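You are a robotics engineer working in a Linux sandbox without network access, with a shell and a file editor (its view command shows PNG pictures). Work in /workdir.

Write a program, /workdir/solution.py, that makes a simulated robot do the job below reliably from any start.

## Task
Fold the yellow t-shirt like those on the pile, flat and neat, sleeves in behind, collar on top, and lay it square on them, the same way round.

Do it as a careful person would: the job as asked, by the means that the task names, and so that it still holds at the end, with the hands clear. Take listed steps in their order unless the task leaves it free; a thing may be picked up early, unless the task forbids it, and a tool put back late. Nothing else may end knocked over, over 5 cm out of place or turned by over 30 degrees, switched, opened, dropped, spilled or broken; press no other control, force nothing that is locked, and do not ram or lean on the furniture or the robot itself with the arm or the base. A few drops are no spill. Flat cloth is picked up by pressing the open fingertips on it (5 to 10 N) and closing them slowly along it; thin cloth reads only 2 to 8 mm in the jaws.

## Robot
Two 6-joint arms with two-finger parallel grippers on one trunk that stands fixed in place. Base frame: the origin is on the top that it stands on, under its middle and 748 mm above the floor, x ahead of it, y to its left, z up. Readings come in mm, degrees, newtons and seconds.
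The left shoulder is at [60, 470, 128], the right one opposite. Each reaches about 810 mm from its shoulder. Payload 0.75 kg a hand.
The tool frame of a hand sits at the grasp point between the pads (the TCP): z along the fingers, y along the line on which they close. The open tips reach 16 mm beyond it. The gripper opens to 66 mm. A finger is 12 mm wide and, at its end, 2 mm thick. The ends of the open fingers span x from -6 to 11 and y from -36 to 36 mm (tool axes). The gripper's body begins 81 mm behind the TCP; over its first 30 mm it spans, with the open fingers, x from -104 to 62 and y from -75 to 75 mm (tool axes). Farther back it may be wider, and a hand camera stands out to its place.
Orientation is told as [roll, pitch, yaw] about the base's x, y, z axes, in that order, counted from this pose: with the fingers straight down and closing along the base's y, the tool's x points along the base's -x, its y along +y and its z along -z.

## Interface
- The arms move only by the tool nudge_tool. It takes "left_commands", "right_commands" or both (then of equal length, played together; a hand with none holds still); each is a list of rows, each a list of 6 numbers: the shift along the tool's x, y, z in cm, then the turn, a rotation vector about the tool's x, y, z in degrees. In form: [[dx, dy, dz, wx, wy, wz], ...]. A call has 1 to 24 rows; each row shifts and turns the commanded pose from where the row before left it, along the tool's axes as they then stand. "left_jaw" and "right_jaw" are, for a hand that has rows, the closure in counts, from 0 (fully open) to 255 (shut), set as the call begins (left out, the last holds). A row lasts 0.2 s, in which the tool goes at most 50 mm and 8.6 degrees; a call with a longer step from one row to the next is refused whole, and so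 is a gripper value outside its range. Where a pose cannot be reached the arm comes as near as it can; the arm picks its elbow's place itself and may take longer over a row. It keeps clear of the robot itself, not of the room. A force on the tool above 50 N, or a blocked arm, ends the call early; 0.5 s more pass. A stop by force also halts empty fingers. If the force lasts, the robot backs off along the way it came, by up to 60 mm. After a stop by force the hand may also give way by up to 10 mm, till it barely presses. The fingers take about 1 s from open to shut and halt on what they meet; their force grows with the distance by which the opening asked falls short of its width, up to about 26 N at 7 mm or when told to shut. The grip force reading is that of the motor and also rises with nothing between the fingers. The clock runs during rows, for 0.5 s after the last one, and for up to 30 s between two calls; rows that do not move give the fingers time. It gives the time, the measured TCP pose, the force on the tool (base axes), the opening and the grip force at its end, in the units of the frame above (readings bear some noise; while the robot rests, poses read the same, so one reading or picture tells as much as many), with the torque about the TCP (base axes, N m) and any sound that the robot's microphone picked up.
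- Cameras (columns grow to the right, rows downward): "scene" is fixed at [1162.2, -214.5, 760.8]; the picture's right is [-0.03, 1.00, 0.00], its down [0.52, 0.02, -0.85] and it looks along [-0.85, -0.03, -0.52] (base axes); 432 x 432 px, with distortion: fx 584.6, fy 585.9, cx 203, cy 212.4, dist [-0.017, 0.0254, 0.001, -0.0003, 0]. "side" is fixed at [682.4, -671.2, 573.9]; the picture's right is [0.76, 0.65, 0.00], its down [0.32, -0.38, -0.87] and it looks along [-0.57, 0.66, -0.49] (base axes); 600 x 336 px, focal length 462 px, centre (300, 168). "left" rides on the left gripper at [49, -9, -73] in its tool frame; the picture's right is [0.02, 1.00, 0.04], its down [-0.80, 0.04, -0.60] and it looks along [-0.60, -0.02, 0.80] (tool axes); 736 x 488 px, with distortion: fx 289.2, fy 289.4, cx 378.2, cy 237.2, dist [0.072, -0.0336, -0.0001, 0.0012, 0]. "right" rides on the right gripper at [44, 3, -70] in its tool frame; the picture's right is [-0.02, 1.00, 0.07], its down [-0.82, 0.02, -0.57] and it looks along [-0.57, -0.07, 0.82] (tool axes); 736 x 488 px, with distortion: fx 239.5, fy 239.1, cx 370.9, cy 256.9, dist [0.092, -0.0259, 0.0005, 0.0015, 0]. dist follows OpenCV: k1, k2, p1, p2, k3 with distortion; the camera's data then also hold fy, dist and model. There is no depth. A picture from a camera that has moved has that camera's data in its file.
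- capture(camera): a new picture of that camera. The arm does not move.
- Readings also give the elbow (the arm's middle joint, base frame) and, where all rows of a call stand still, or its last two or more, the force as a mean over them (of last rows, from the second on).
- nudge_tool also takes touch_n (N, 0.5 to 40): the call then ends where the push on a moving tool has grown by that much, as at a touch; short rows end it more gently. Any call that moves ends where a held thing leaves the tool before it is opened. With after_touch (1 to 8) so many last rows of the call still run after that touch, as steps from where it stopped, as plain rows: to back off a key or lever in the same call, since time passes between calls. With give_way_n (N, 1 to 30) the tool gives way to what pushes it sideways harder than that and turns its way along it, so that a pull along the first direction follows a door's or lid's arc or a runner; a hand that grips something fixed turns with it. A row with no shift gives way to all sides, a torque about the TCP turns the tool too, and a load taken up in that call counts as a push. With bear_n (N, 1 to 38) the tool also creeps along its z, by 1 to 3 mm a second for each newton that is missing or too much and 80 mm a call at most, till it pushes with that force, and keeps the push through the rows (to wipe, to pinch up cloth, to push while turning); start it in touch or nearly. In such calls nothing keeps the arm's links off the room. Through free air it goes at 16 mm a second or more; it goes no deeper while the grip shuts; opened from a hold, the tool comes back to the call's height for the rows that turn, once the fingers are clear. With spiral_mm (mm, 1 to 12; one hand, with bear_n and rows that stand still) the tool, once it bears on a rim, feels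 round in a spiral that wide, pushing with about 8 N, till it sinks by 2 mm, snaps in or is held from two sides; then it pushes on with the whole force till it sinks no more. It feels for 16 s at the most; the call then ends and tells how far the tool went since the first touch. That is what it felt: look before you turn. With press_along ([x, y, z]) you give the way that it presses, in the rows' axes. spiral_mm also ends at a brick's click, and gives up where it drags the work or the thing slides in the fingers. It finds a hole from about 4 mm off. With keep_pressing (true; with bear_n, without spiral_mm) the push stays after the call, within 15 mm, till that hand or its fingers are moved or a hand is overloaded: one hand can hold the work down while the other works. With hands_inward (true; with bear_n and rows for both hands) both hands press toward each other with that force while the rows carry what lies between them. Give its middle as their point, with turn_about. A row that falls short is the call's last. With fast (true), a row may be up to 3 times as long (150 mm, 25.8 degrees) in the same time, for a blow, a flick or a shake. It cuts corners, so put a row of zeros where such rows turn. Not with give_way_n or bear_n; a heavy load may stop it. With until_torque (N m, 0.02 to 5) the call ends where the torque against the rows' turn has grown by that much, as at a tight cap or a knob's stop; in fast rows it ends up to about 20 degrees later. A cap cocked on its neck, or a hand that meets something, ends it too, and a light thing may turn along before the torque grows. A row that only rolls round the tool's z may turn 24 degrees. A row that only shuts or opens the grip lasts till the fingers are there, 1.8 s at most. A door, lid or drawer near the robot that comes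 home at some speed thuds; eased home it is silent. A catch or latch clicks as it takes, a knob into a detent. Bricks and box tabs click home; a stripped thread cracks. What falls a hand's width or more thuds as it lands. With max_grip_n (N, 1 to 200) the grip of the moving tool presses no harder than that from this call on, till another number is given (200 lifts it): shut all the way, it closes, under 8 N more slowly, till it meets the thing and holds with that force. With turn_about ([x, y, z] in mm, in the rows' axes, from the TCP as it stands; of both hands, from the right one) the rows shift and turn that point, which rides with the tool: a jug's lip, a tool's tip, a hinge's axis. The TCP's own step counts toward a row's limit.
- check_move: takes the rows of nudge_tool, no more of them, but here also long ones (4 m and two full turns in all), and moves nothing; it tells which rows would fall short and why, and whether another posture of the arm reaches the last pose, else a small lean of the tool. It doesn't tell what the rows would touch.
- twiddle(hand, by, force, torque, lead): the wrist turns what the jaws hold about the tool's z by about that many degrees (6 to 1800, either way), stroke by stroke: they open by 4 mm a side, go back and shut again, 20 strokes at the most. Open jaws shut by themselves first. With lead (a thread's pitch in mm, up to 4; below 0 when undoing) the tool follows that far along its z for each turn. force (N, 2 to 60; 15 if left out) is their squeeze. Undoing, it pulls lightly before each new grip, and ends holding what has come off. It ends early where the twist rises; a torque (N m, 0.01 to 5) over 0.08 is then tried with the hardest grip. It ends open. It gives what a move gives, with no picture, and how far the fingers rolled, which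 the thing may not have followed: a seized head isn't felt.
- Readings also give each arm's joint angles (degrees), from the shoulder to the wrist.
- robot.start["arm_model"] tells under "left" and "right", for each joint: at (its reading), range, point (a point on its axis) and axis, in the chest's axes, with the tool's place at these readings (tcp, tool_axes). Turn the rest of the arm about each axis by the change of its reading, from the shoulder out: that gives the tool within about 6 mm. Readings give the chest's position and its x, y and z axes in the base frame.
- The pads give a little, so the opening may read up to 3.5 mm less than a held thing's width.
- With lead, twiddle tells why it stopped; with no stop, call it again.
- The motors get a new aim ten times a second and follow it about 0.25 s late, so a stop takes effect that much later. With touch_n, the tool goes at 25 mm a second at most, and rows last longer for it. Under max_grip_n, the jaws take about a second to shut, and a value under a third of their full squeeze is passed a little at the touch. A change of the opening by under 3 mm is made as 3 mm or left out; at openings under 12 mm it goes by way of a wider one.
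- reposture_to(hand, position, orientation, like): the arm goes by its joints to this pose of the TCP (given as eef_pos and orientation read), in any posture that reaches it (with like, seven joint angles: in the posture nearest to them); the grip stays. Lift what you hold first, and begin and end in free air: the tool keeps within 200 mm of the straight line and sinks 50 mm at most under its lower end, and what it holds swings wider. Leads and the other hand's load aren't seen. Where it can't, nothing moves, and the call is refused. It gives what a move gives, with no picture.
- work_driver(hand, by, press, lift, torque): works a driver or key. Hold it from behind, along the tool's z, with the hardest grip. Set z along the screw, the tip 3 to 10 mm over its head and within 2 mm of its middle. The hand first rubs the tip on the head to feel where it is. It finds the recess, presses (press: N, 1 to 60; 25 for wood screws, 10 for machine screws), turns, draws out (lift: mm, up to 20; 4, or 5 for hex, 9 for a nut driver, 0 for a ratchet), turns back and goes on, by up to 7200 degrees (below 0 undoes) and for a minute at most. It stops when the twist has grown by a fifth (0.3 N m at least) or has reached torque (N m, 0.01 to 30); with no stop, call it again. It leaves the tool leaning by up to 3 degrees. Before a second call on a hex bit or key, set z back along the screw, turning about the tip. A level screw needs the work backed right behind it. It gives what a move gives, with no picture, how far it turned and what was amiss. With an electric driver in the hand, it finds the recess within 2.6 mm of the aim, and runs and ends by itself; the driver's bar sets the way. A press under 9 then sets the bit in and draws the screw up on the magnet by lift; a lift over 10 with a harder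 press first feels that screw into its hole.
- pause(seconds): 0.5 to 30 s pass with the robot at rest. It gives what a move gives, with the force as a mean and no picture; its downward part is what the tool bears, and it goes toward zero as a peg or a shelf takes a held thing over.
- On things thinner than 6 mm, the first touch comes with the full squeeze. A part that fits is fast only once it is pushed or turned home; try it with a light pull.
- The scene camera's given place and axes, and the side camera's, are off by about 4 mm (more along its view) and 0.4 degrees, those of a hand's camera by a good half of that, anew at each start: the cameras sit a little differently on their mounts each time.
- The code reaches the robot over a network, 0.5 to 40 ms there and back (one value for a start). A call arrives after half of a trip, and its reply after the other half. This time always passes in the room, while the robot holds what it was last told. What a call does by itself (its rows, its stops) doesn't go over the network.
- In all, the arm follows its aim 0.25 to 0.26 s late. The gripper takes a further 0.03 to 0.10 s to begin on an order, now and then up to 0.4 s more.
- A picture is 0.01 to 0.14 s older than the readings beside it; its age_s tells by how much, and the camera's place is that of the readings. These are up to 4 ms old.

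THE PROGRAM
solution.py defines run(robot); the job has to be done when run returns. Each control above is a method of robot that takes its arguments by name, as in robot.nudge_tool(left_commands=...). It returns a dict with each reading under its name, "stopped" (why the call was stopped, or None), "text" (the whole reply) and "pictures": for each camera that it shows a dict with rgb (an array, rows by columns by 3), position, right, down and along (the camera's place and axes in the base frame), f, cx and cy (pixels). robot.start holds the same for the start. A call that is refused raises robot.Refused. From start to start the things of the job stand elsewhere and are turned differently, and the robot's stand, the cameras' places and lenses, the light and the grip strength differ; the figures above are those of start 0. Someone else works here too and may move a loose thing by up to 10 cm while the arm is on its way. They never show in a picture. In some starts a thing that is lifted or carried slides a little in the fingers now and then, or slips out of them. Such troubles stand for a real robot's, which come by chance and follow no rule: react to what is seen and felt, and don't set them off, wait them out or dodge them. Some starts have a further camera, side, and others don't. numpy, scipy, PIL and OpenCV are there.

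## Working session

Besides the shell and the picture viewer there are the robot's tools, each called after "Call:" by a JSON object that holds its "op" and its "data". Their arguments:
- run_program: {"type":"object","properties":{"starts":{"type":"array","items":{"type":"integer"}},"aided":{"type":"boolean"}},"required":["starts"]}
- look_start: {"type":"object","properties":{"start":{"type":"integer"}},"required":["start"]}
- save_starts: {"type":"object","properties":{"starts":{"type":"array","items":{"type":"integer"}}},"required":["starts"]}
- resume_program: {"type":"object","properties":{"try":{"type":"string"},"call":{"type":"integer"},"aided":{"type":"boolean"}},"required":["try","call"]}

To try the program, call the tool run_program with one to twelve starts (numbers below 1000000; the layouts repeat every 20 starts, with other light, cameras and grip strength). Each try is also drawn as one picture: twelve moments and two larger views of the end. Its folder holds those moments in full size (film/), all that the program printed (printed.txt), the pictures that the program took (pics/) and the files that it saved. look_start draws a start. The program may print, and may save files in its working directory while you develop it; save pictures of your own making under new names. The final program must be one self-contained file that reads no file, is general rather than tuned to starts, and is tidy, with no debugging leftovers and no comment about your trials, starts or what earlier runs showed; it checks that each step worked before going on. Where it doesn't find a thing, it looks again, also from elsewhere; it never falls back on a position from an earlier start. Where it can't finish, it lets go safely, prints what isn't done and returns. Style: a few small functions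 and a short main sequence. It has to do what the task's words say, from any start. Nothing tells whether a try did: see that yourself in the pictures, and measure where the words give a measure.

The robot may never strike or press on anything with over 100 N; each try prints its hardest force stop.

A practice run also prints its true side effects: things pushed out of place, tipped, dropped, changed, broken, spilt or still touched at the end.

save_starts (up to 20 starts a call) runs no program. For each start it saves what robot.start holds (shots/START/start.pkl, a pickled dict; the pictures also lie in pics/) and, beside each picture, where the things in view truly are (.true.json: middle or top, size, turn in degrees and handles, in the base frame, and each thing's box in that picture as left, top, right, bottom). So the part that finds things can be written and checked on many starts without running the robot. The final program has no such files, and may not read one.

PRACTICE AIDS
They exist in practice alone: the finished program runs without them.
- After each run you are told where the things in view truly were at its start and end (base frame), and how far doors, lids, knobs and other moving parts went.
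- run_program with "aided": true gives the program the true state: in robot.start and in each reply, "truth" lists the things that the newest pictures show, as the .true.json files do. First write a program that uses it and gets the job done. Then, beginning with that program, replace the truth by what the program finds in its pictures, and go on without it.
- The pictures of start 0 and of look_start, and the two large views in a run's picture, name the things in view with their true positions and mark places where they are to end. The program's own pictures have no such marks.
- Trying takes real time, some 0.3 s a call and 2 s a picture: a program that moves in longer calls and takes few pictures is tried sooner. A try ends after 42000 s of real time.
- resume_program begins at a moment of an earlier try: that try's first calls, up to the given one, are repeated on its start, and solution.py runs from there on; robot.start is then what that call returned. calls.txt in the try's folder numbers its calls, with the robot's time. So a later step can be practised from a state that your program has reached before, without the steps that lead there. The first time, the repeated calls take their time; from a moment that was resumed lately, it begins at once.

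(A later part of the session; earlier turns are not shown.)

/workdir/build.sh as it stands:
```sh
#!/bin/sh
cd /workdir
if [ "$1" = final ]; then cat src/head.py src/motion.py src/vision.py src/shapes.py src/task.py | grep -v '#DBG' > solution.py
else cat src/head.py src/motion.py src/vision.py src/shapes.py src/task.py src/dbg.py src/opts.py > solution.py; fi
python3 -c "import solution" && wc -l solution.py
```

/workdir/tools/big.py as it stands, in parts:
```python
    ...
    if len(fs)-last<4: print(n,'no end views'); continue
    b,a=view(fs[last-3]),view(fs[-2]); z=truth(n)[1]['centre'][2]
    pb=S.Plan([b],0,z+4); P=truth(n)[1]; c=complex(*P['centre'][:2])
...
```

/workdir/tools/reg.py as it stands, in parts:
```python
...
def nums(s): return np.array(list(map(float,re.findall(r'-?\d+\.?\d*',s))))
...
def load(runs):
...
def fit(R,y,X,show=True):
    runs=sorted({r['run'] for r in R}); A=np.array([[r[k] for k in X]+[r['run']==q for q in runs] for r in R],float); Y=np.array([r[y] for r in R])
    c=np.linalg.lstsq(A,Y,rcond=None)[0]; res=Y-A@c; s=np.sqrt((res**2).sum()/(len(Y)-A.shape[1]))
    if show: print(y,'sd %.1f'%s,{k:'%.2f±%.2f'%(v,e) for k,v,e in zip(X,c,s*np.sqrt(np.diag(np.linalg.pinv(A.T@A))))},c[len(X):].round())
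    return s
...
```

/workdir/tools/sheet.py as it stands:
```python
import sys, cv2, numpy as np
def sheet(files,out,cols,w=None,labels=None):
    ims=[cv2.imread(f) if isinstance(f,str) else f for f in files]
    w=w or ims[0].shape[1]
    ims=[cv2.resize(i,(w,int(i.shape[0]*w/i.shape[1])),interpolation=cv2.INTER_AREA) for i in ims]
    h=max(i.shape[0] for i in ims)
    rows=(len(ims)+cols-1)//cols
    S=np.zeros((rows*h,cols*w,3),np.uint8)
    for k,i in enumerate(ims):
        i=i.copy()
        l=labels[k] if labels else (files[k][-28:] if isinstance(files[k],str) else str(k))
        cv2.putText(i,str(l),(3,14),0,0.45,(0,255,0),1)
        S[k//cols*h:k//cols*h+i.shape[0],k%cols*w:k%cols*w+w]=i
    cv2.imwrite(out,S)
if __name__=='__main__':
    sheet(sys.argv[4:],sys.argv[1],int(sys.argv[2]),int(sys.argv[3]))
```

```bash
cd /workdir && python3 tools/div.py 055 059 060 062 065
```

```text
50
-- div mean 5.6 sd 15.4
   + sx 14.5
   + sy 13.6
   + short 13.1
div sd 13.1 {'sx': '-0.20±0.06', 'sy': '0.12±0.05', 'short': '4.28±2.02'} [80. 78. 67. 82. 88.]
-- top0 mean 3.3 sd 10.4
   + gap 9.5
top0 sd 9.5 {'gap': '0.79±0.25'} [-62. -71. -58. -69. -66.]
-- hem0 mean -2.3 sd 12.9
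   + px 11.5
   + turn 10.6
   + outw 10.2
hem0 sd 10.2 {'px': '0.10±0.02', 'turn': '0.20±0.08', 'outw': '-0.92±0.43'} [-13. -14. -26. -17. -22.]
-- open mean 56.7 sd 29.9
   + gap 27.5
   + hemw 25.6
open sd 25.6 {'gap': '2.16±0.67', 'hemw': '1.46±0.53'} [-355. -360. -341. -358. -353.]
1 4 div 10 top0 5 hem0 -5 open 48 turn -24 lean -15 miss 4 dalong -8
2 1 div -6 top0 -11 hem0 -5 open 23 turn -69 lean 45 miss 3 dalong -4
3 1 div -12 top0 -3 hem0 9 open 90 turn -71 lean -30 miss 1 dalong -1
4 1 div 13 top0 7 hem0 -6 open 57 turn -89 lean 45 miss 2 dalong -4
5 9 div -5 top0 5 hem0 11 open 81 turn -71 lean -60 miss 1 dalong -4
6 5 div 18 top0 9 hem0 -8 open 52 turn -76 lean 45 miss 2 dalong -4
8 2 div -7 top0 -14 hem0 -7 open 21 turn -34 lean 22 miss 6 dalong -9
9 2 div 6 top0 4 hem0 -2 open 57 turn -62 lean 45 miss 3 dalong -6
10 3 div -2 top0 -10 hem0 -8 open 42 turn -88 lean 0 miss 3 dalong -5
12 2 div 2 top0 12 hem0 10 open 54 turn -69 lean -37 miss 4 dalong -10
13 2 div 19 top0 -5 hem0 -25 open 66 turn -64 lean 45 miss 3 dalong -6
15 2 div -13 top0 -8 hem0 5 open 46 turn -35 lean -7 miss 1 dalong -3
16 2 div 5 top0 1 hem0 -3 open 47 turn -40 lean 0 miss 2 dalong -4
17 4 div -2 top0 -4 hem0 -2 open 25 turn -24 lean 20 miss 2 dalong -5
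18 2 div 11 top0 -2 hem0 -14 open 62 turn -30 lean -26 miss 5 dalong -8
19 8 div 20 top0 15 hem0 -5 open 67 turn -89 lean -47 miss 3 dalong -8
```

```bash
cd /workdir && f=$(ls shots/3/pics/*scene.true.json | head -1); python3 -c "
import json,sys
T=json.load(open('$f')); T=T if isinstance(T,list) else T.get('things',T)
for t in T[:2]: print(t)
"; cat > tools/wid4.py <<'EOF'
import sys; sys.path.insert(0,'tools')
from reg import *
R=[r for r in load(sys.argv[1:]) if abs(r['top'])<40 and abs(r['hem'])<50]; print(len(R))
for r in R:
    L=open(glob.glob(f"runs/{r['run']}_start{r['n']}/log.txt")[0]).read().split('\n')
    r['hw']=nums([x for x in L if x.startswith('pile')][0])[7]; r['pic']=r['FL']+r['FR']; r['neg']=min(r['lean'],0)
for k in 'wt wl pic shw midw hemw hw gap'.split(): print(k,'%.1f±%.1f'%(np.mean([r[k] for r in R]),np.std([r[k] for r in R])),end='; ')
print()
feats='neg outw turn px py gap shw midw hw pwl pwr dz2 du2 dw2'.split()
for y in 'wt pic wl'.split():
    X=[]; s=fit(R,y,X,False)
    while True:
        t,k=min((fit(R,y,X+[k],False),k) for k in feats if k not in X)
        if t>s*0.965: break
        s=t; X.append(k)
    fit(R,y,X)
fit(R,'shw',['hw'])
for l in range(20):
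    v=[r for r in R if r['n']%20==l]
    if v: print(l,len(v),*['%s %d'%(k,np.mean([r[k] for r in v])) for k in 'wt wl pic shw midw hw'.split()])
EOF
python3 tools/wid4.py 055 059 060 062 065
```

```text
{'name': 'yellow t-shirt', 'centre': [398.0, -200.0, -2.0], 'corners': [[205.0, -37.0, -3.0], [185.0, -337.0, -3.0], [486.0, -435.0, -2.0], [508.0, 21.0, 7.0]], 'top_z': 8.0, 'own_corners': [[205.0, -37.0, -3.0], [185.0, -337.0, -3.0], [486.0, -435.0, -2.0], [508.0, 21.0, 7.0]], 'lies_open': 1.0, 'neck': [575.0, -209.0, -3.0], 'box': [27, 239, 411, 437]}
{'name': 'folded yellow t-shirt', 'centre': [408.0, 197.0, 46.0], 'size': [180.0, 199.0, 20.0], 'yaw': 96.0, 'tilt': 0, 'foot_top_z': [36.0, 56.0], 'box': [430, 275, 444, 319]}
50
wt 164.9±13.9; wl 142.8±8.3; pic 176.8±7.9; shw 160.6±6.6; midw 151.2±5.8; hemw 151.9±7.5; hw 81.3±0.7; gap 86.9±5.6; 
wt sd 10.1 {'shw': '1.48±0.25', 'hw': '-5.52±2.14'} [377. 379. 365. 377. 376.]
pic sd 6.6 {'gap': '0.69±0.17', 'shw': '0.49±0.15'} [39. 37. 39. 38. 38.]
wl sd 5.5 {'midw': '0.81±0.15', 'neg': '0.10±0.04'} [20. 24. 21. 24. 28.]
shw sd 6.0 {'hw': '3.68±1.16'} [-142. -138. -139. -136. -137.]
1 4 wt 166 wl 150 pic 174 shw 166 midw 156 hw 82
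2 1 wt 165 wl 141 pic 168 shw 148 midw 139 hw 79
3 1 wt 169 wl 142 pic 173 shw 161 midw 153 hw 80
4 1 wt 168 wl 136 pic 182 shw 161 midw 147 hw 81
5 9 wt 159 wl 140 pic 176 shw 158 midw 151 hw 80
6 5 wt 174 wl 148 pic 179 shw 163 midw 155 hw 81
8 2 wt 166 wl 140 pic 173 shw 164 midw 147 hw 81
9 2 wt 184 wl 149 pic 179 shw 170 midw 155 hw 81
10 3 wt 171 wl 138 pic 173 shw 155 midw 141 hw 80
12 2 wt 140 wl 126 pic 171 shw 152 midw 148 hw 81
13 2 wt 154 wl 145 pic 172 shw 161 midw 151 hw 81
15 2 wt 170 wl 146 pic 177 shw 167 midw 155 hw 81
16 2 wt 160 wl 150 pic 169 shw 153 midw 148 hw 80
17 4 wt 178 wl 151 pic 179 shw 168 midw 155 hw 81
18 2 wt 155 wl 135 pic 175 shw 154 midw 144 hw 81
19 8 wt 160 wl 138 pic 181 shw 158 midw 151 hw 80
```

```bash
cd /workdir && cp /tmp/src_063/*.py src/ && ./build.sh final && cmp solution.py runs/064_start1537/solution.py && echo same; sed -i 's/,2,900,/,2,800,/' tools/big.py; python3 tools/big.py 064 1529 1530 1532 1533 1534 1537
```

```text
1020 solution.py
same
1529 size 173 x 198 vs pile +4 x +11 edges c +11 f +0 l +3 r +0 widths [166.5 165.5 149.5] fill 0.86 
1530 size 161 x 197 vs pile -8 x +9 edges c +16 f -7 l -6 r -1 widths [155.5 153.  148. ] fill 0.87 
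1532 size 170 x 201 vs pile -5 x +8 edges c +7 f +1 l -9 r +4 widths [168.5 164.5 155. ] fill 0.84 
1533 size 193 x 202 vs pile +22 x +13 edges c +0 f +13 l +0 r +21 widths [166.  179.5 143.5] fill 0.78 
1534 size 170 x 202 vs pile +0 x +17 edges c +22 f -5 l -1 r +1 widths [162. 166. 154.] fill 0.87 
1537 size 174 x 206 vs pile +5 x +21 edges c +12 f +9 l +5 r +0 widths [152.5 165.5 146.5] fill 0.82 
```

View /workdir/view/c.png

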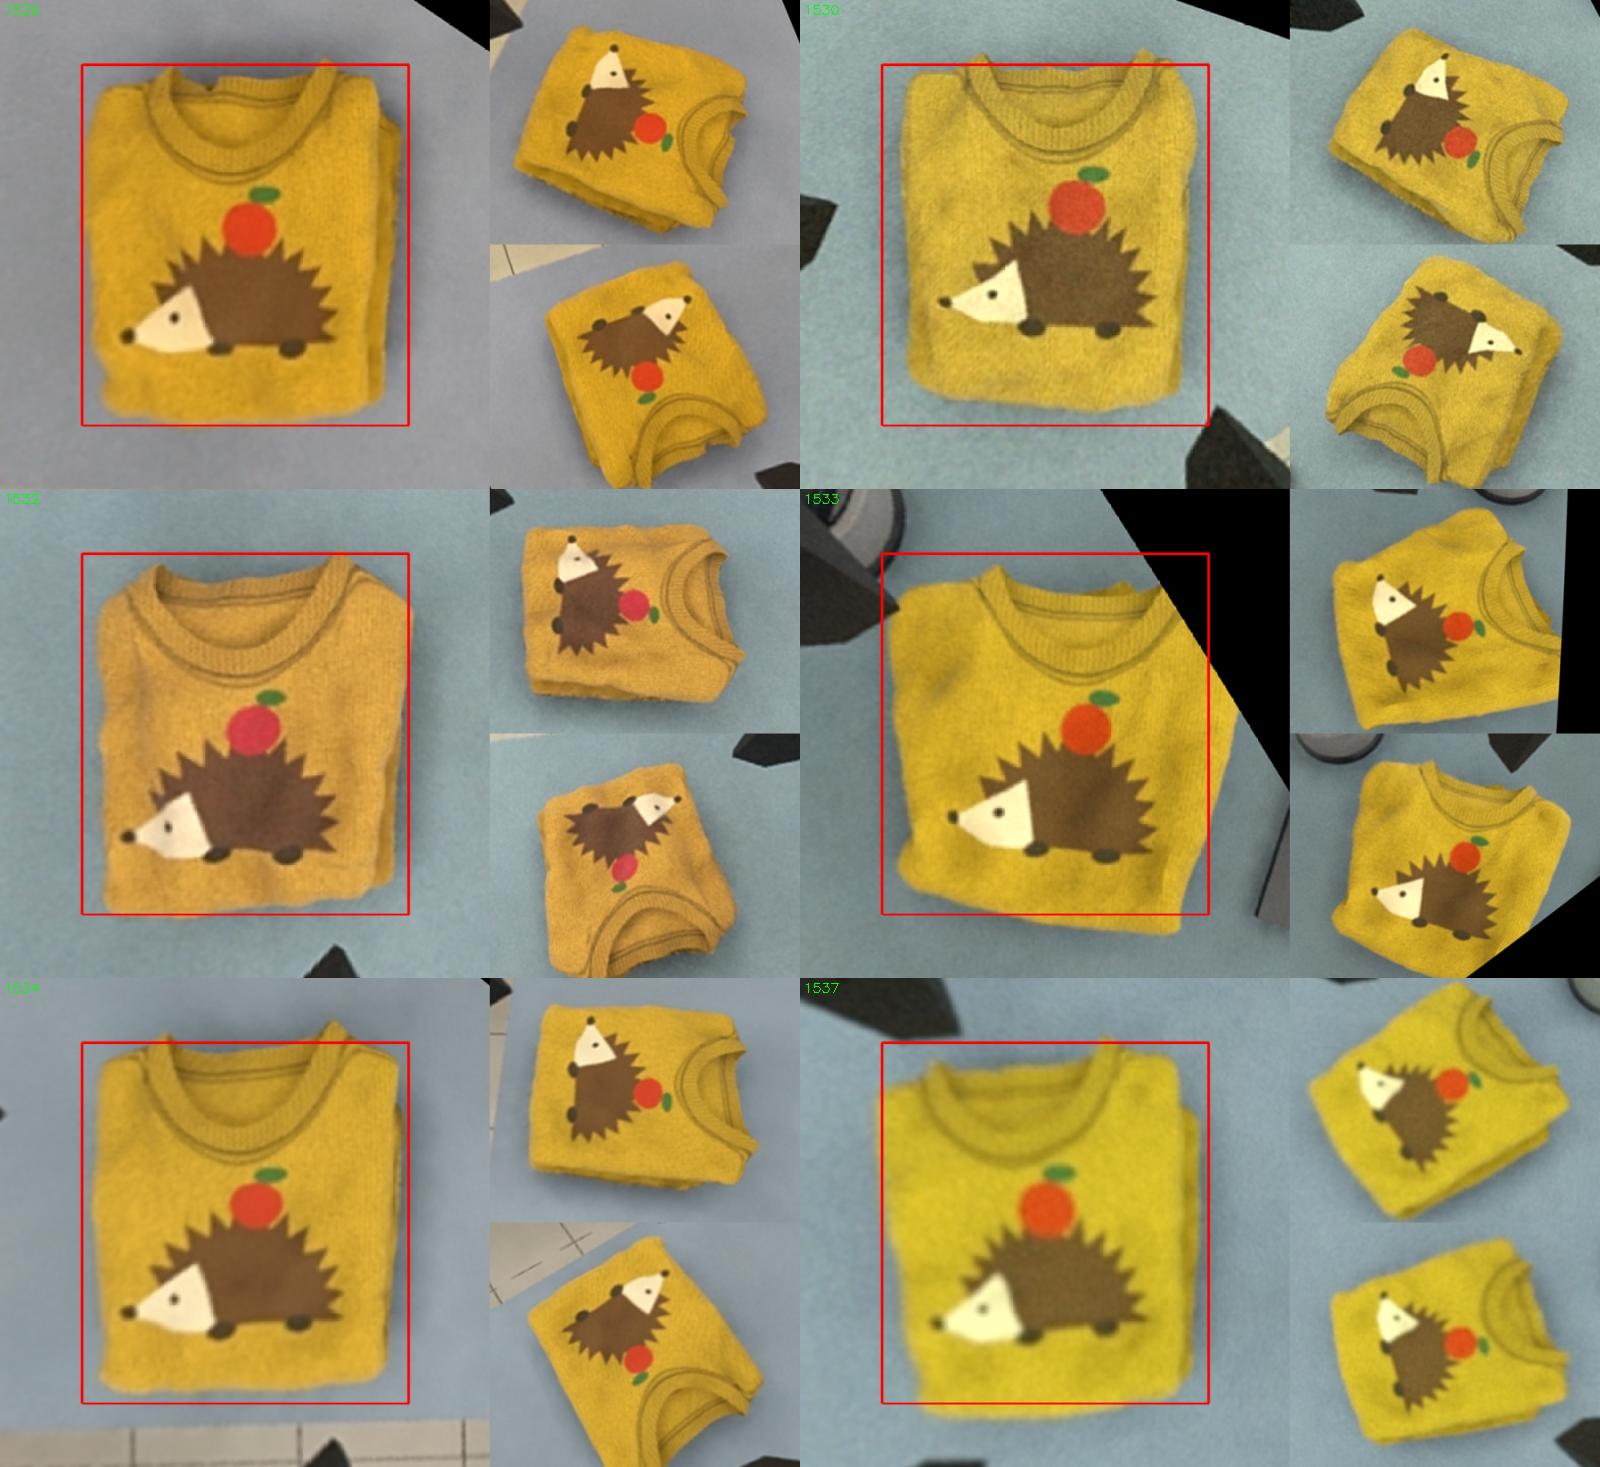

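```bash
cd /workdir && sed 's/view(fs\[last-3\]),view(fs\[-2\])/view(fs[last-2]),view(fs[-1])/; s#view/c.png#view/d.png#' tools/big.py > tools/big2.py && python3 tools/big2.py 064 1533 1525; python3 tools/big.py 064 1525 1526; python3 -c "
import cv2,numpy as np
cv2.imwrite('view/c.png',np.vstack([cv2.imread('view/c.png'),cv2.imread('view/d.png')]))"
python3 -m py_compile solution.py && echo compiles; python3 -m pyflakes solution.py 2>&1 | head -3; grep -n "#" solution.py; grep -n "print(\|^import\|^from" solution.py; grep -n -i "truth\|pickle\|imread\|imwrite\|[^_]open(\|trial\|dbg" solution.py; cat runs/06[34]_*/printed.txt | wc -c
```

```text
1525 size 173 x 204 vs pile +2 x +17 edges c +5 f +12 l +4 r -2 widths [159.5 159.5 138. ] fill 0.84 
1533 size 199 x 199 vs pile +28 x +10 edges c +0 f +10 l +0 r +27 widths [199. 180. 130.] fill 0.78 
1525 size 179 x 201 vs pile +11 x +14 edges c +5 f +9 l +11 r +0 widths [165. 160. 140.] fill 0.83 
1526 size 199 x 204 vs pile +25 x +17 edges c +9 f +8 l +12 r +13 widths [179.5 185.5 154.5] fill 0.79 
compiles
python3.13: No module named pyflakes
17:# ---------------------------------------------------------------- geometry and arms
285:# ---------------------------------------------------------------- seeing
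513:# ---------------------------------------------------------------- the work place
787:# ---------------------------------------------------------------- the folds
8:import re
9:from typing import NamedTuple
11:import cv2
12:import numpy as np
13:from scipy import ndimage
14:from scipy.spatial import ConvexHull, cKDTree
15:from scipy.spatial.transform import Rotation
604:    def find_print(self, views, frame):
616:        return self.find_print(self.pile_views(), self.pile)[1] > self.pile_top + 12
626:            self.pile_print, self.pile_top = self.find_print(views, pile)
991:            print("Setback:", setback)
998:    spot, height = bench.find_print(views, bench.pile)
1015:        print("Not done:", setback)
1020:        print("The hands are not parked:", setback)
0
```

View /workdir/view/c.png

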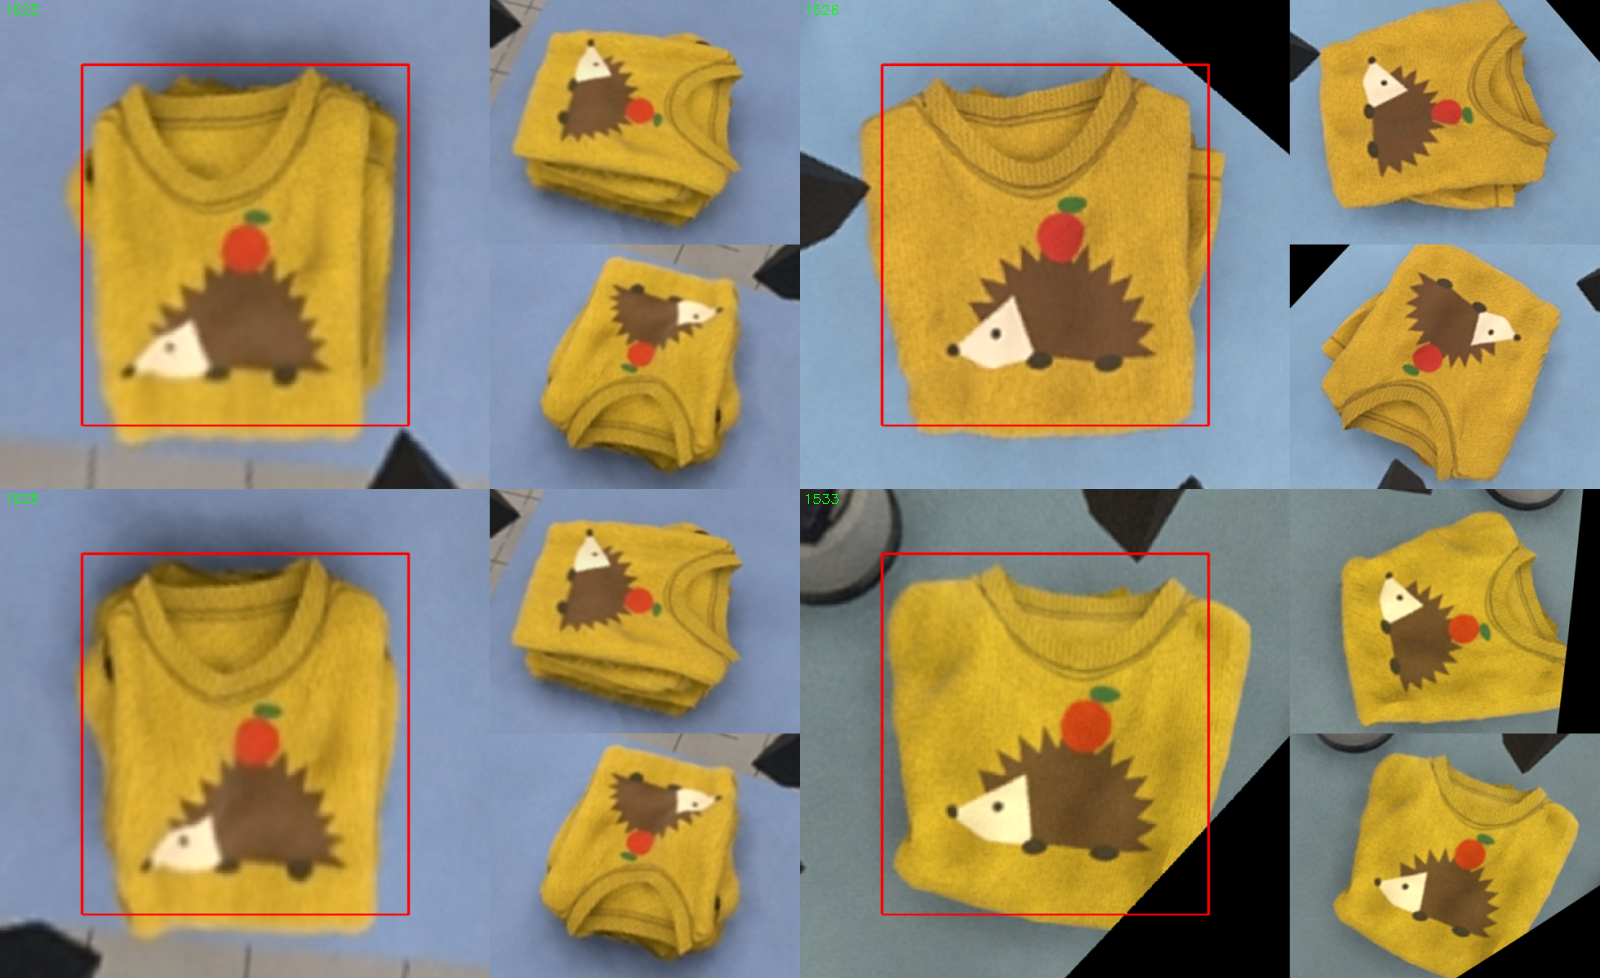

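```bash
cd /workdir && for f in runs/*/solution.py; do grep -ho "^def [a-z_0-9]*" $f; done | sort | uniq -c | awk '{printf "%s(%s) ",$3,$1}'; echo; cat exp.sh build.sh src/opts.py; sed -n 1,31p src/dbg.py; sed -n 46,80p src/dbg.py; tail -22 runs/064_start1533/calls.txt | cut -c1-150
```

```text
about(431) arm_balls(431) at(18) attitude(431) balanced(230) bearing(26) best_grasp(18) best_landing(242) beyond(405) border(405) calibrate(405) carry(18) check_pile(335) clash(359) combinations(405) dbg(300) dbg_edges(218) dbg_end(276) dbg_plan(276) dbg_snap(276) dbg_start(276) dbg_truth(230) dbg_view(276) dbg_warp(276) draw_fold_out(12) drawn_in(21) fold_line(405) fold_onto_pile(405) fold_shirt(394) folding_place(405) forward(431) frame(18) frames_round(11) heading(26) held(7) in_steps(383) inverse(431) landing(141) lean(2) lean_along(431) line_cost(11) log_move(302) look(18) measure_strip(242) ori(2) pat_flat(335) pinch(18) release(18) restore(3) rumpled(24) run(461) sample(405) short(276) slide_within_reach(11) smooth(12) smoother_side(11) snap(26) softness(371) spin(405) square_up(27) stacked(359) state(7) strain(431) stroke_open(394) top(3) trimmed(405) tuck_first_side(11) tuck_left_side(394) tuck_right_side(394) tuck_second_side(11) turned_over(394) viewpoint(405) way_to_pile(242) wrap(431) xyz(423) yellow_and_dark(230) 
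#!/bin/sh
cd /workdir; ./build.sh; cat src/exp.py >> solution.py
python3 - $1 >> solution.py <<'P'
import sys
L=open(f'/workdir/runs/{sys.argv[1]}/log.txt').read().split('\n')
print('LINES=',[[l for l in L if l.startswith(k)][-1] for k in('calib','pile')])
P
#!/bin/sh
cd /workdir
if [ "$1" = final ]; then cat src/head.py src/motion.py src/vision.py src/shapes.py src/task.py | grep -v '#DBG' > solution.py
else cat src/head.py src/motion.py src/vision.py src/shapes.py src/task.py src/dbg.py src/opts.py > solution.py; fi
python3 -c "import solution" && wc -l solution.py
BASE={}
OPTS={}


import time, pickle
T0=time.time(); NPLAN=[0]
np.set_printoptions(linewidth=250,suppress=True,precision=1,legacy='1.25')
def short(x):
    if isinstance(x,(complex,np.complexfloating)): return f'({x.real:.0f},{x.imag:.0f})'
    if isinstance(x,(float,np.floating)): return f'{x:.2f}' if abs(x)<2 else f'{x:.1f}'
    if isinstance(x,dict): return '{'+' '.join(f'{k}:{short(v)}' for k,v in x.items())+'}'
    if isinstance(x,(tuple,list)): return '['+' '.join(map(short,x))+']'
    return str(x)
def dbg(*a):
    with open('log.txt','a') as f: print(*map(short,a),file=f)
def log_move(a, poses):
    l=a.readings; out=[f"[{time.time()-T0:.0f}] t{l['clock']}"]
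    for h in poses:
        p,R=a.reading(h)
        out+=[h[0],a.aim(h)[0].round().astype(int),'e',(p-a.sent[h][0]).round().astype(int),round(np.degrees(Rotation.from_matrix(R@a.sent[h][1].T).magnitude())),'Fz',str(l[h+'_force'][2]),'w',str(l[h+'_grip_width']),'|']
    dbg(*out,l['stopped'] or '',*[x for x in l['text'].split('\n') if 'short' in x or 'reach' in x or 'sound' in x or 'slid' in x])
def dbg_view(v,p): v.rgb=p['rgb']; return v
def dbg_warp(views,errors,P):
    acc=np.zeros(P.shape); n=np.zeros(P.shape[:2]+(1,))
    for v in views:
        eye,ax=v.pose(errors); uv=np.nan_to_num(v.pixels((P-eye)@ax),nan=-9).astype(np.float32)
        w=((cv2.remap(v.label,uv,None,0)!=0)+1e-4)[...,None]*np.where(n>.5,1e-6,1); acc+=w*cv2.remap(np.ascontiguousarray(v.rgb),uv,None,2); n+=w
    im=(acc/n)[...,::-1]; return np.clip(im*(215/np.percentile(im[...,2],92)),0,255).astype(np.uint8).copy()
def dbg_plan(name,plan,frame,outline,*info):
    dbg(name,frame,*info); views,errors,h=plan.dbg
    L=np.arange(440,-50,-1.)[:,None]+1j*np.arange(270,-270,-1.); im=dbg_warp(views,errors,xyz(frame.at(L),h))
    cv2.polylines(im,[np.int32(np.c_[270-outline.imag,440-outline.real])],True,(0,0,255)); NPLAN[0]+=1
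    cv2.imwrite(f'plan{NPLAN[0]:02d}_{name}.png',im)
def dbg_end(bench):
    p=bench.pile; z=bench.pile_top+22
    views=bench.look('left',p.at(300),z,[(0,0,380)])
    L=np.arange(440,165,-.5)[:,None]+1j*np.arange(135,-135,-.5); im=dbg_warp(views,bench.arms.errors,xyz(p.at(L),z))
    cv2.polylines(im,[np.int32(2*np.c_[135-FOLDED.imag,440-FOLDED.real])],True,(0,0,255),2); cv2.imwrite('end_top.png',im)
    for k,(h,off) in enumerate((('left',-280j),('right',-80+300j))):
        v=bench.look(h,p.at(300),z,[(off*spin(p.angle),0,340)])[0]; eye,ax=v.pose(bench.arms.errors)
        d=xyz(p.at(300),z-15)-eye; r=np.cross(d,[0,0,1]); r/=np.linalg.norm(r); u=np.cross(d,r); u/=np.linalg.norm(u)
        g=np.arange(-150,150,.6); cv2.imwrite(f'end_side{k}.png',dbg_warp([v],bench.arms.errors,eye+d+g[None,:,None]*r+g[50:-50,None,None]*u))
def dbg_start(bench):
    o=OPTS.get(round(float(np.dot(bench.robot.start['pictures']['scene']['position'],[1,7,31])),1),{})
    V.update(BASE); V.update(o); dbg('VAR',' '.join(f'{k}{v}' for k,v in o.items() if np.isscalar(v)))
V={}
100 230.2 s nudge_tool
101 232.6 s nudge_tool
102 234.1 s nudge_tool
103 234.8 s nudge_tool
104 238.5 s nudge_tool
105 243.8 s nudge_tool
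106 248.2 s nudge_tool
107 252.0 s nudge_tool
108 253.3 s nudge_tool
109 255.0 s nudge_tool
110 260.1 s nudge_tool
111 265.5 s nudge_tool
112 270.8 s nudge_tool
113 276.1 s nudge_tool
114 277.0 s nudge_tool
115 282.4 s nudge_tool
116 282.4 s capture
117 285.2 s nudge_tool
118 285.2 s capture
119 288.0 s nudge_tool
120 288.0 s capture
121 292.8 s nudge_tool
```

```bash
cd /workdir && cat src/vision.py src/shapes.py
```

```text
# ---------------------------------------------------------------- seeing

FINGER = np.array([[[13, 30, 19], [-8, 30, 19], [13, 40, 19]], [[22, 30, -75], [-18, 30, -75], [30, 85, -75]]], float)
ERROR_SIZES = np.array([1.0, 0.7, 0.8, 2.2, 1.6, 2.2, 2.5, 2.5, 3.0, 0.25, 0.25, 0.25])
CELL, CORNER, CELLS = 2.0, -150 - 700j, (500, 650)
EYE, GAZE = np.array([47.0, 0.0, -72.0]), np.array([-0.29, 0.0, 0.957])


def balanced(rgb, fingers):
    """The colour planes without the camera's cast, which shows on the dark grey fingers."""
    rgb = cv2.GaussianBlur(rgb.astype(np.float32), (0, 0), 0.8)
    light = rgb[fingers].sum(1)
    grey = rgb[fingers][light <= np.median(light)].mean(0) + 4
    return cv2.split(rgb * grey[1] / grey + 6)


def yellow_and_dark(red, green, blue, visible):
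    """Where a picture has the colour of its yellowest large patch, and where it is too dark to tell."""
    yellowness, redness = np.log(green / blue), np.log(red / green)
    sure = (redness > -0.15) & (redness < yellowness - 0.05) & (green > 45) & visible
    sure &= yellowness > np.clip(0.7 * np.percentile(yellowness * sure, 99), 0.25, 0.5)
    level, tint, bright = np.median([yellowness[sure], redness[sure], green[sure]], 1) if sure.any() else (0.9, 0.2, 100)
    yellow = yellowness - 1.5 * np.maximum(redness - tint, 0) > 0.5 * level
    yellow &= (redness > tint - 0.35) & (green > 0.25 * bright)
    return yellow, (green < 0.3 * bright) & ~yellow


class View:
    """A picture of a hand's camera, sorted into yellow cloth (1), hidden (0) and anything else (-1)."""

    def __init__(self, hand, picture, tip, axes):
        self.hand, self.joints = hand, inverse(hand, tip, axes)[0]
        self.place = axes.T @ (picture["position"] - tip)
        self.facing = axes.T @ np.transpose([picture["right"], picture["down"], picture["along"]])
        self.lens = np.array([[picture["f"], 0, picture["cx"]], [0, picture.get("fy", picture["f"]), picture["cy"]], [0, 0, 1]])
        self.bend = np.array(picture.get("dist", np.zeros(5)), float)
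        hidden = self.fingers(picture["rgb"].shape[:2])
        red, green, blue = balanced(picture["rgb"], hidden > 0)
        yellow, dark = yellow_and_dark(red, green, blue, hidden == 0)
        hidden |= cv2.dilate(cv2.erode(dark.astype(np.uint8), np.ones((9, 9))), np.ones((15, 15)))
        self.label = np.pad(np.where(hidden, 0, np.where(yellow, 1, -1))[2:-2, 2:-2], 2).astype(np.float32)
        self.glow = green - blue

    def fingers(self, shape):
        """The part of the picture that the open fingers may cover."""
        mask = np.zeros(shape, np.uint8)
        for side in (1, -1):
            finger = np.linspace(*FINGER * [1, side, 1], 30).reshape(-1, 3) - TIP
            spots = self.pixels((finger - self.place) @ self.facing, bent=False)
            cv2.fillConvexPoly(mask, cv2.convexHull(spots[np.isfinite(spots[:, 0])].astype(np.int32)), 1)
        return mask

    def pixels(self, points, bent=True):
        """Picture places of points in the camera's frame; NaN where they are out of its sight."""
        x, y = np.moveaxis(points[..., :2] / np.where(points[..., 2:] > 1, points[..., 2:], np.nan), -1, 0)
        if bent:
            k1, k2, p1, p2, k3 = self.bend
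            r = x * x + y * y
            gain = np.where((r < 4) & (3 * k1 * r + 5 * k2 * r * r > -0.6), 1 + r * (k1 + r * (k2 + r * k3)), np.nan)
            x, y = x * gain + 2 * p1 * x * y + p2 * (r + 2 * x * x), y * gain + 2 * p2 * x * y + p1 * (r + 2 * y * y)
        return np.stack([x, y], -1) * self.lens.diagonal()[:2] + self.lens[:2, 2]

    def pose(self, errors):
        """Where the camera truly stood, given the errors of the joints and of the camera's mount."""
        error = errors[self.hand]
        tip, axes = forward(self.hand, self.joints + error[:6])
        mount = Rotation.from_rotvec(error[9:], degrees=True).as_matrix()
        return tip + axes @ (self.place + error[6:9]), axes @ mount @ self.facing

    def labels(self, errors, points):
        eye, axes = self.pose(errors)
        spots = np.nan_to_num(self.pixels((points - eye) @ axes), nan=-9).astype(np.float32)
        return cv2.remap(self.label, spots, None, cv2.INTER_LINEAR)

    def edge_rays(self):
        """Pairs of rays, in the camera's frame, through points on the cloth's edges and a step along them."""
        pairs = [np.zeros((1, 2, 2))]
        blind = cv2.dilate((self.label == 0).astype(np.uint8), np.ones((9, 9)))
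        for line in cv2.findContours((self.label > 0).astype(np.uint8), cv2.RETR_EXTERNAL, cv2.CHAIN_APPROX_NONE)[0]:
            if cv2.contourArea(line) > 600:
                line = line[:, 0]
                along = ndimage.gaussian_filter1d(line.astype(float), 3, axis=0, order=1, mode="wrap")
                along /= np.linalg.norm(along, axis=1, keepdims=True) + 1e-9
                across, steps = along[:, ::-1] * [1, -1], np.arange(-3, 3.5, 0.5)
                slope = np.diff(sample(self.glow.T, line + steps[:, None, None] * across), axis=0) ** 2 + 1e-9
                exact = line + across * ((steps[1:] - 0.25) @ slope / slope.sum(0))[:, None]
                pairs.append(np.stack([exact, exact + along], 1)[blind[line[:, 1], line[:, 0]] == 0][::3])
        pairs = np.concatenate(pairs)
        flat = cv2.undistortPointsIter(pairs.reshape(-1, 1, 2), self.lens, self.bend, None, None, (3, 30, 1e-6))
        flat = flat.reshape(-1, 2, 2)[1:]
        return np.insert(flat[(flat[:, 0] ** 2).sum(1) < 2], 2, 1, axis=2)


def sample(image, points):
    return ndimage.map_coordinates(image, np.moveaxis(points, -1, 0), order=1, mode="nearest")


def calibrate(views, belongs):
    """Joint and camera errors and the cloth's height that make its edges agree in all views, and their misfit."""
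    sizes = np.r_[ERROR_SIZES, ERROR_SIZES, 8.0]
    rays, state = [view.edge_rays() for view in views], np.zeros(25)

    def unpack(values):
        return dict(zip(HANDS, np.split((values * sizes)[:24], 2))), values[24] * sizes[24]

    def ground(values):
        errors, height = unpack(values)
        cast = [(eye, pairs @ axes.T) for pairs, (eye, axes) in zip(rays, (view.pose(errors) for view in views))]
        return [eye[:2] + ray[..., :2] * (height - eye[2]) / np.minimum(ray[..., 2:], -1e-3) for eye, ray in cast]

    rays = [pairs[belongs(spots[:, 0] @ [1, 1j])] for pairs, spots in zip(rays, ground(state))]
    owner = np.repeat(np.arange(len(views)), [len(pairs) for pairs in rays])
    for slack in (30, 20, 12, 8, 5, 3, 2, 1.5, 1, 1, 1):
        spots, ahead = np.moveaxis(np.concatenate(ground(state)), 1, 0)
        normals = (ahead - spots)[:, ::-1] * [1, -1] / np.linalg.norm(ahead - spots, axis=1, keepdims=True)
        moves = np.stack([np.concatenate(ground(state + step))[:, 0] - spots for step in np.eye(25) / 100], -1) * 100
        keys, rows, gaps = np.c_[spots, (10 + 2 * slack) * normals], [], []
        for k in np.unique(owner):
            distance, nearest = cKDTree(keys[owner == k]).query(keys)
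            i = np.flatnonzero((owner != k) & (distance < 5 + 2.5 * slack))
            j = np.flatnonzero(owner == k)[nearest[i]]
            rows.append(np.einsum("na,nab->nb", normals[j], moves[i] - moves[j]))
            gaps.append((normals[j] * (spots[i] - spots[j])).sum(1))
        rows, gaps = np.concatenate(rows), np.concatenate(gaps)
        weighted = rows.T * 0.3 / len(views) / (slack ** 2 + gaps ** 2)
        state -= np.linalg.solve(weighted @ rows + np.eye(25), weighted @ gaps + state)
    return *unpack(state), np.median(abs(gaps))


LEFT_HALF = np.array([0, 151j, 230 + 151j, 218 + 187j, 299 + 238j, 358 + 138j, 384 + 70j, 398 + 50j, 388 + 25j, 385])
SHIRT = np.r_[LEFT_HALF, LEFT_HALF[-2::-1].conj()]
PRINT = np.array([232 + 45j, 245 + 60j, 290 + 10j, 312 - 10j, 280 - 35j, 232 - 52j])
NECK, MIDDLE = 385, 200


def trimmed(left=np.inf, right=np.inf, below=0.0):
    """The shirt's outline with its sides or its lower part folded away."""
    return np.maximum(SHIRT.real, below) + 1j * np.clip(SHIRT.imag, -right, left)


FOLDED = trimmed(84, 84, 207)


def border(outline):
    """Points along an outline and their outward normals."""
    sides = [(a, b, int(abs(b - a) / 8)) for a, b in zip(outline, outline[1:]) if abs(b - a) > 14]
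    return (np.concatenate([a + (b - a) * (np.arange(n) + 0.5) / n for a, b, n in sides]),
            np.concatenate([[1j * (b - a) / abs(b - a)] * n for a, b, n in sides]))


def beyond(corners, spots):
    """How far spots lie outside the convex hull of the corners (negative inside)."""
    faces = ConvexHull(xyz(corners)[:, :2]).equations
    return (xyz(spots, 1.0) @ faces.T).max(-1)


class Plan:
    """Several views merged into a plan of the table at one height: cloth 1, unseen 0, else -1."""

    def __init__(self, views, errors, height):
        spots = CORNER + CELL * (np.arange(CELLS[0])[:, None] + 1j * np.arange(CELLS[1]))
        labels = np.array([view.labels(errors, xyz(spots, height)) for view in views])
        self.cells = np.sign(np.where(labels < 0, 1.6 * labels, labels).sum(0))
        self.dbg = views, errors, height #DBG

    def cloth(self, spots):
        return sample(self.cells, xyz((spots - CORNER) / CELL)[..., :2])

    def edge(self, frame, points, normals, reach):
        """How far along its normal the cloth's edge lies from each point of a frame; NaN where none is seen."""
        steps = np.arange(-reach, reach + 1.0)[:, None]
        values = self.cloth(frame.at(points + steps * normals))
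        crossing = (values[1:-2] > 0) & (values[2:-1] <= 0) & (values[3:] < 0)
        nearest = np.argmin(np.where(crossing, abs(steps[1:-2]), np.inf), 0)
        return np.where(crossing.any(0), nearest + 1.5 - reach, np.nan)

    def search(self, outline, avoid=None):
        """The frame in which an outline with the print on its chest matches best, and how well (up to 1)."""
        coarse = cv2.resize(self.cells, None, fx=0.2, fy=0.2, interpolation=cv2.INTER_AREA)
        spots = CORNER + CELL * (2 + 2j + 5 * (np.arange(len(coarse))[:, None] + 1j * np.arange(coarse.shape[1])))
        if avoid is not None:
            coarse[beyond(avoid, spots) < 0] = -1
        middle, found = (outline.real.min() + NECK) / 2, []
        for angle in range(-180, 180, 8):
            body, mark = (cv2.fillPoly(np.zeros((71, 71), np.float32), [np.int32(
                1.6 * xyz(spin(angle) * (corners - middle))[:, 1::-1] + 560)], 1, shift=4) for corners in (outline, PRINT))
            kernel = 2 * body - cv2.dilate(body, np.ones((7, 7))) - 2.5 * mark
            scores = cv2.filter2D(coarse, -1, kernel / abs(kernel).sum(), borderType=cv2.BORDER_CONSTANT)
            found.append((scores.max(), angle, spots.flat[scores.argmax()] - spin(angle) * middle))
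        score, angle, origin = max(found)
        return self.fit(Frame(origin, angle), *border(outline)), score

    def fit(self, frame, points, normals, slacks=(15, 10, 6, 4, 3)):
        """The frame, moved so that these points of it lie on the cloth's edges."""
        slopes = np.c_[normals.real, normals.imag, (1j * (points - points.mean()) / normals).real / 100]
        for slack in slacks:
            gaps = self.edge(frame, points, normals, 10 + 2 * slack)
            weighted = slopes.T * np.nan_to_num(1 / (1 + (gaps / slack) ** 2))
            x, y, turn = np.linalg.solve(weighted @ slopes + 0.2 * np.eye(3), weighted @ np.nan_to_num(gaps))
            angle = frame.angle + np.degrees(turn / 100)
            frame = Frame(frame.at(points.mean() + x + 1j * y) - spin(angle) * points.mean(), angle)
        return frame

    def fit_near(self, frame, outline, spot):
        """The frame of the cloth round one spot of an outline, which a rumple may have pulled aside."""
        points, normals = border(outline)
        near = abs(points - spot) < 170
        points, normals = points[near], normals[near]
        x, y, turn = combinations(np.arange(-66, 67, 6), np.arange(-66, 67, 6), np.arange(-32, 33, 4))
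        origins, angles = frame.at(spot + x + 1j * y - spin(turn) * spot), frame.angle + turn
        inside, outside = (self.cloth(Frame(origins, angles).at((points + step * normals)[:, None])) for step in (-6, 6))
        best = np.argmax(np.average(inside - outside, 0, np.exp(-abs(points - spot) / 200))
                         - np.hypot(x, y) / 250 - abs(turn) / 250)
        return self.fit(Frame(origins[best], angles[best]), points, normals, (6, 4, 3, 3))


def viewpoint(hand, target, floor, offset, wrist, distance):
    """A reachable pose whose camera looks at the target from about that offset and distance."""
    yaw, tilt, roll, far = combinations(np.arange(0, 360, 15), np.arange(-45, 31, 7.5), np.arange(-37.5, 38, 7.5),
                                        distance - np.arange(0, 121, 40))
    axes = attitude(yaw, tilt, roll)
    eye = target - far[:, None] * (axes @ GAZE)
    tip = eye + axes @ (TIP - EYE)
    cost = (np.linalg.norm((eye - target - xyz(offset))[:, :2], axis=1) + 1.2 * (distance - far)
            + 2 * abs(inverse(hand, tip, axes)[0][:, 5] - wrist)
            + 100 * (strain(hand, tip, axes, floor) + np.maximum(170 - tip[:, 2], 0) + np.maximum(130 - tip[:, 0], 0)))
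    return tip[cost.argmin()], axes[cost.argmin()]
```

```bash
cd /workdir && grep -l "^def square_up" runs/*/solution.py | cut -c6-8 | uniq -c; f=$(grep -l "^def square_up" runs/*/solution.py | tail -1); grep -A28 "^def square_up" $f; cat src/exp.py | head -40
```

```text
     12 014
     12 015
      1 028
      1 029
      1 030
def square_up(bench,to,height,lean):
    for side in (1,-1):
        tips=xyz(bench.pile.at(350+1j*side*np.array([128,128,to,to,to+20,to+20])),bench.pile_top+np.array([60,height,height,height,height,60]))
        axes=min(attitude(bench.pile.angle+side*np.array([-90,90]),np.array([lean,-lean])),key=lambda way:strain("left",tips,way,bench.floor).sum())
        dbg('strain',strain("left",tips,axes,bench.floor))
        bench.arms.travel({"left":(tips[0],axes)})
        bench.arms.follow({"left":[(tip,axes) for tip in tips[:4]]},12,46)
        bench.robot.capture(camera='left')
        bench.arms.follow({"left":[(tip,axes) for tip in tips[4:]]},12)
def run(robot):
    bench=restore(robot,LINES); dbg('VAR')
    top(bench,'0')
    square_up(bench,90,5,0); top(bench,'1')
    pat_flat(bench); top(bench,'3')
    dbg_end(bench); bench.arms.travel({})
LINES= ['calib {left:[ 0.5 -0.  -0.2 -2.   0.7  0.5 -0.5  0.7 -1.9  0.2  0.   0. ] right:[-1.2 -0.6  0.5 -1.3  2.  -3.3 -2.  -2.8  2.4  0.2 -0.2 -0. ]} -6.7 0.83', 'pile [(515,25) 147.3] (260,189) 0.76 48.3 81.6 207.5']

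def restore(robot,lines):
    bench=Bench(robot); nums=lambda s:np.array(list(map(float,re.findall(r'-?\d+\.?\d*',s))))
    c,p=map(nums,lines); bench.arms.errors={'left':c[:12],'right':c[12:24]}; bench.table=c[24]
    bench.pile=Frame(complex(p[0],p[1]),p[2]); bench.pile_top,bench.half_width,bench.pile_end=p[-3:]; bench.pile_print=bench.pile.at(250)
    return bench
def top(bench,name):
    p=bench.pile; z=bench.pile_top+18
    views=bench.look('left',p.at(300),z,[(0,0,380)])
    L=np.arange(440,165,-.5)[:,None]+1j*np.arange(135,-135,-.5); im=dbg_warp(views,bench.arms.errors,xyz(p.at(L),z))
    cv2.rectangle(im,(90,75),(450,473),(0,0,255),2); cv2.imwrite(f'x_{name}.png',im); dbg(name); dbg_truth(bench)
def square_up(bench,to,height,lean):
    for side in (1,-1):
        tips=xyz(bench.pile.at(350+1j*side*np.array([128,128,to,to,to+20,to+20])),bench.pile_top+np.array([60,height,height,height,height,60]))
        axes=min(attitude(bench.pile.angle+side*np.array([-90,90]),np.array([lean,-lean])),key=lambda way:strain("left",tips,way,bench.floor).sum())
        dbg('strain',strain("left",tips,axes,bench.floor))
        bench.arms.travel({"left":(tips[0],axes)})
        bench.arms.follow({"left":[(tip,axes) for tip in tips[:4]]},12,46)
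        bench.robot.capture(camera='left')
        bench.arms.follow({"left":[(tip,axes) for tip in tips[4:]]},12)
def run(robot):
    bench=restore(robot,LINES); dbg('VAR')
    top(bench,'0')
    square_up(bench,90,5,0); top(bench,'1')
    pat_flat(bench); top(bench,'3')
    dbg_end(bench); bench.arms.travel({})
```

```bash
cd /workdir && ls runs/02[89]_*/x_* runs/030_*/x_*; grep -h "^END" runs/02[89]_*/log.txt runs/030_*/log.txt | cut -c1-170; python3 -c "
import sys,glob,cv2; sys.path.insert(0,'tools')
from sheet import sheet
fs=sorted(glob.glob('runs/02[89]_*/x_*')+glob.glob('runs/030_*/x_*')); sheet([cv2.imread(f) for f in fs],'view/a.png',4,320,[f[5:8]+f[-6:-4] for f in fs])"; for r in 028 029 030; do tac runs/${r}_*/solution.py | sed -n '/^def run/q;p' | tac | cut -c1-120 | head -8; done
```

```text
runs/028_start416/x_0.png
runs/028_start416/x_1.png
runs/028_start416/x_2.png
runs/028_start416/x_3.png
runs/029_start415/x_0.png
runs/029_start415/x_1.png
runs/029_start415/x_3.png
runs/030_start410/x_0.png
runs/030_start410/x_1.png
runs/030_start410/x_3.png
END {centre:[(-8,-2)] corners:[(66,-103) (84,87) (-80,84) (-89,-77)] own_corners:[(70,51) (48,-62) (49,12) (39,-6)] neck:[(87,-6)]} 31 0.29 pile (-1,2) 14
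END {centre:[(-9,-2)] corners:[(78,-88) (84,84) (-80,84) (-91,-76)] own_corners:[(70,50) (48,-58) (49,11) (38,-7)] neck:[(87,-7)]} 35 0.28 pile (4,-2) 14
END {centre:[(-10,-1)] corners:[(73,-90) (82,84) (-80,87) (-92,-74)] own_corners:[(69,50) (46,-57) (48,12) (38,-6)] neck:[(87,-6)]} 35 0.28 pile (12,-9) 14
END {centre:[(-9,-3)] corners:[(77,-94) (86,81) (-83,86) (-96,-76)] own_corners:[(73,53) (45,-60) (44,15) (38,-6)] neck:[(90,-10)]} 30 0.29 pile (12,-9) 11
END {centre:[(-15,-2)] corners:[(63,-94) (72,93) (-89,87) (-94,-79)] own_corners:[(85,51) (59,-46) (40,-16) (21,-18)] neck:[(79,-1)]} 36 0.29 pile (2,-0) 14
END {centre:[(-15,-3)] corners:[(64,-94) (72,92) (-89,86) (-94,-80)] own_corners:[(86,51) (59,-46) (41,-16) (23,-18)] neck:[(81,-1)]} 36 0.29 pile (3,-1) 14
END {centre:[(-15,-4)] corners:[(62,-96) (68,96) (-91,86) (-104,-76)] own_corners:[(86,49) (61,-47) (41,-17) (23,-19)] neck:[(82,-3)]} 27 0.30 pile (3,-1) 12
END {centre:[(-8,-0)] corners:[(69,103) (-91,78) (-85,-74) (92,-70)] own_corners:[(82,49) (66,-43) (57,-14) (30,-13)] neck:[(87,12)]} 46 0.28 pile (3,1) 17
END {centre:[(-8,-0)] corners:[(69,101) (-91,78) (-84,-75) (92,-70)] own_corners:[(83,48) (66,-43) (57,-14) (30,-13)] neck:[(87,11)]} 46 0.28 pile (3,1) 17
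END {centre:[(-8,-1)] corners:[(69,101) (-93,77) (-90,-75) (93,-73)] own_corners:[(83,48) (67,-43) (58,-16) (30,-13)] neck:[(88,12)]} 39 0.29 pile (3,1) 16
    bench=restore(robot,LINES); dbg('VAR')
    top(bench,'0')
    square_up(bench,88,0,0); top(bench,'1')
    square_up(bench,76,5,0); top(bench,'2')
    pat_flat(bench); top(bench,'3')
    dbg_end(bench); bench.arms.travel({})
LINES= ['calib {left:[ 0.9 -0.   0.4 -2.2 -1.6  0.  -2.9  0.1 -4.8  0.2  0.1  0. ] right:[-1.1 -0.  -0.2  2.1 -0.7  0.2 
    bench=restore(robot,LINES); dbg('VAR')
    top(bench,'0')
    square_up(bench,90,5,0); top(bench,'1')
    pat_flat(bench); top(bench,'3')
    dbg_end(bench); bench.arms.travel({})
LINES= ['calib {left:[ 0.5 -0.4  0.3 -1.8 -0.8  1.3 -0.7 -0.1 -0.5 -0.   0.1  0. ] right:[ 1.4 -0.8  0.2 -4.4  0.7  1.1 
    bench=restore(robot,LINES); dbg('VAR')
    top(bench,'0')
    square_up(bench,90,5,0); top(bench,'1')
    pat_flat(bench); top(bench,'3')
    dbg_end(bench); bench.arms.travel({})
LINES= ['calib {left:[ 0.5 -0.  -0.2 -2.   0.7  0.5 -0.5  0.7 -1.9  0.2  0.   0. ] right:[-1.2 -0.6  0.5 -1.3  2.  -3.3 
```

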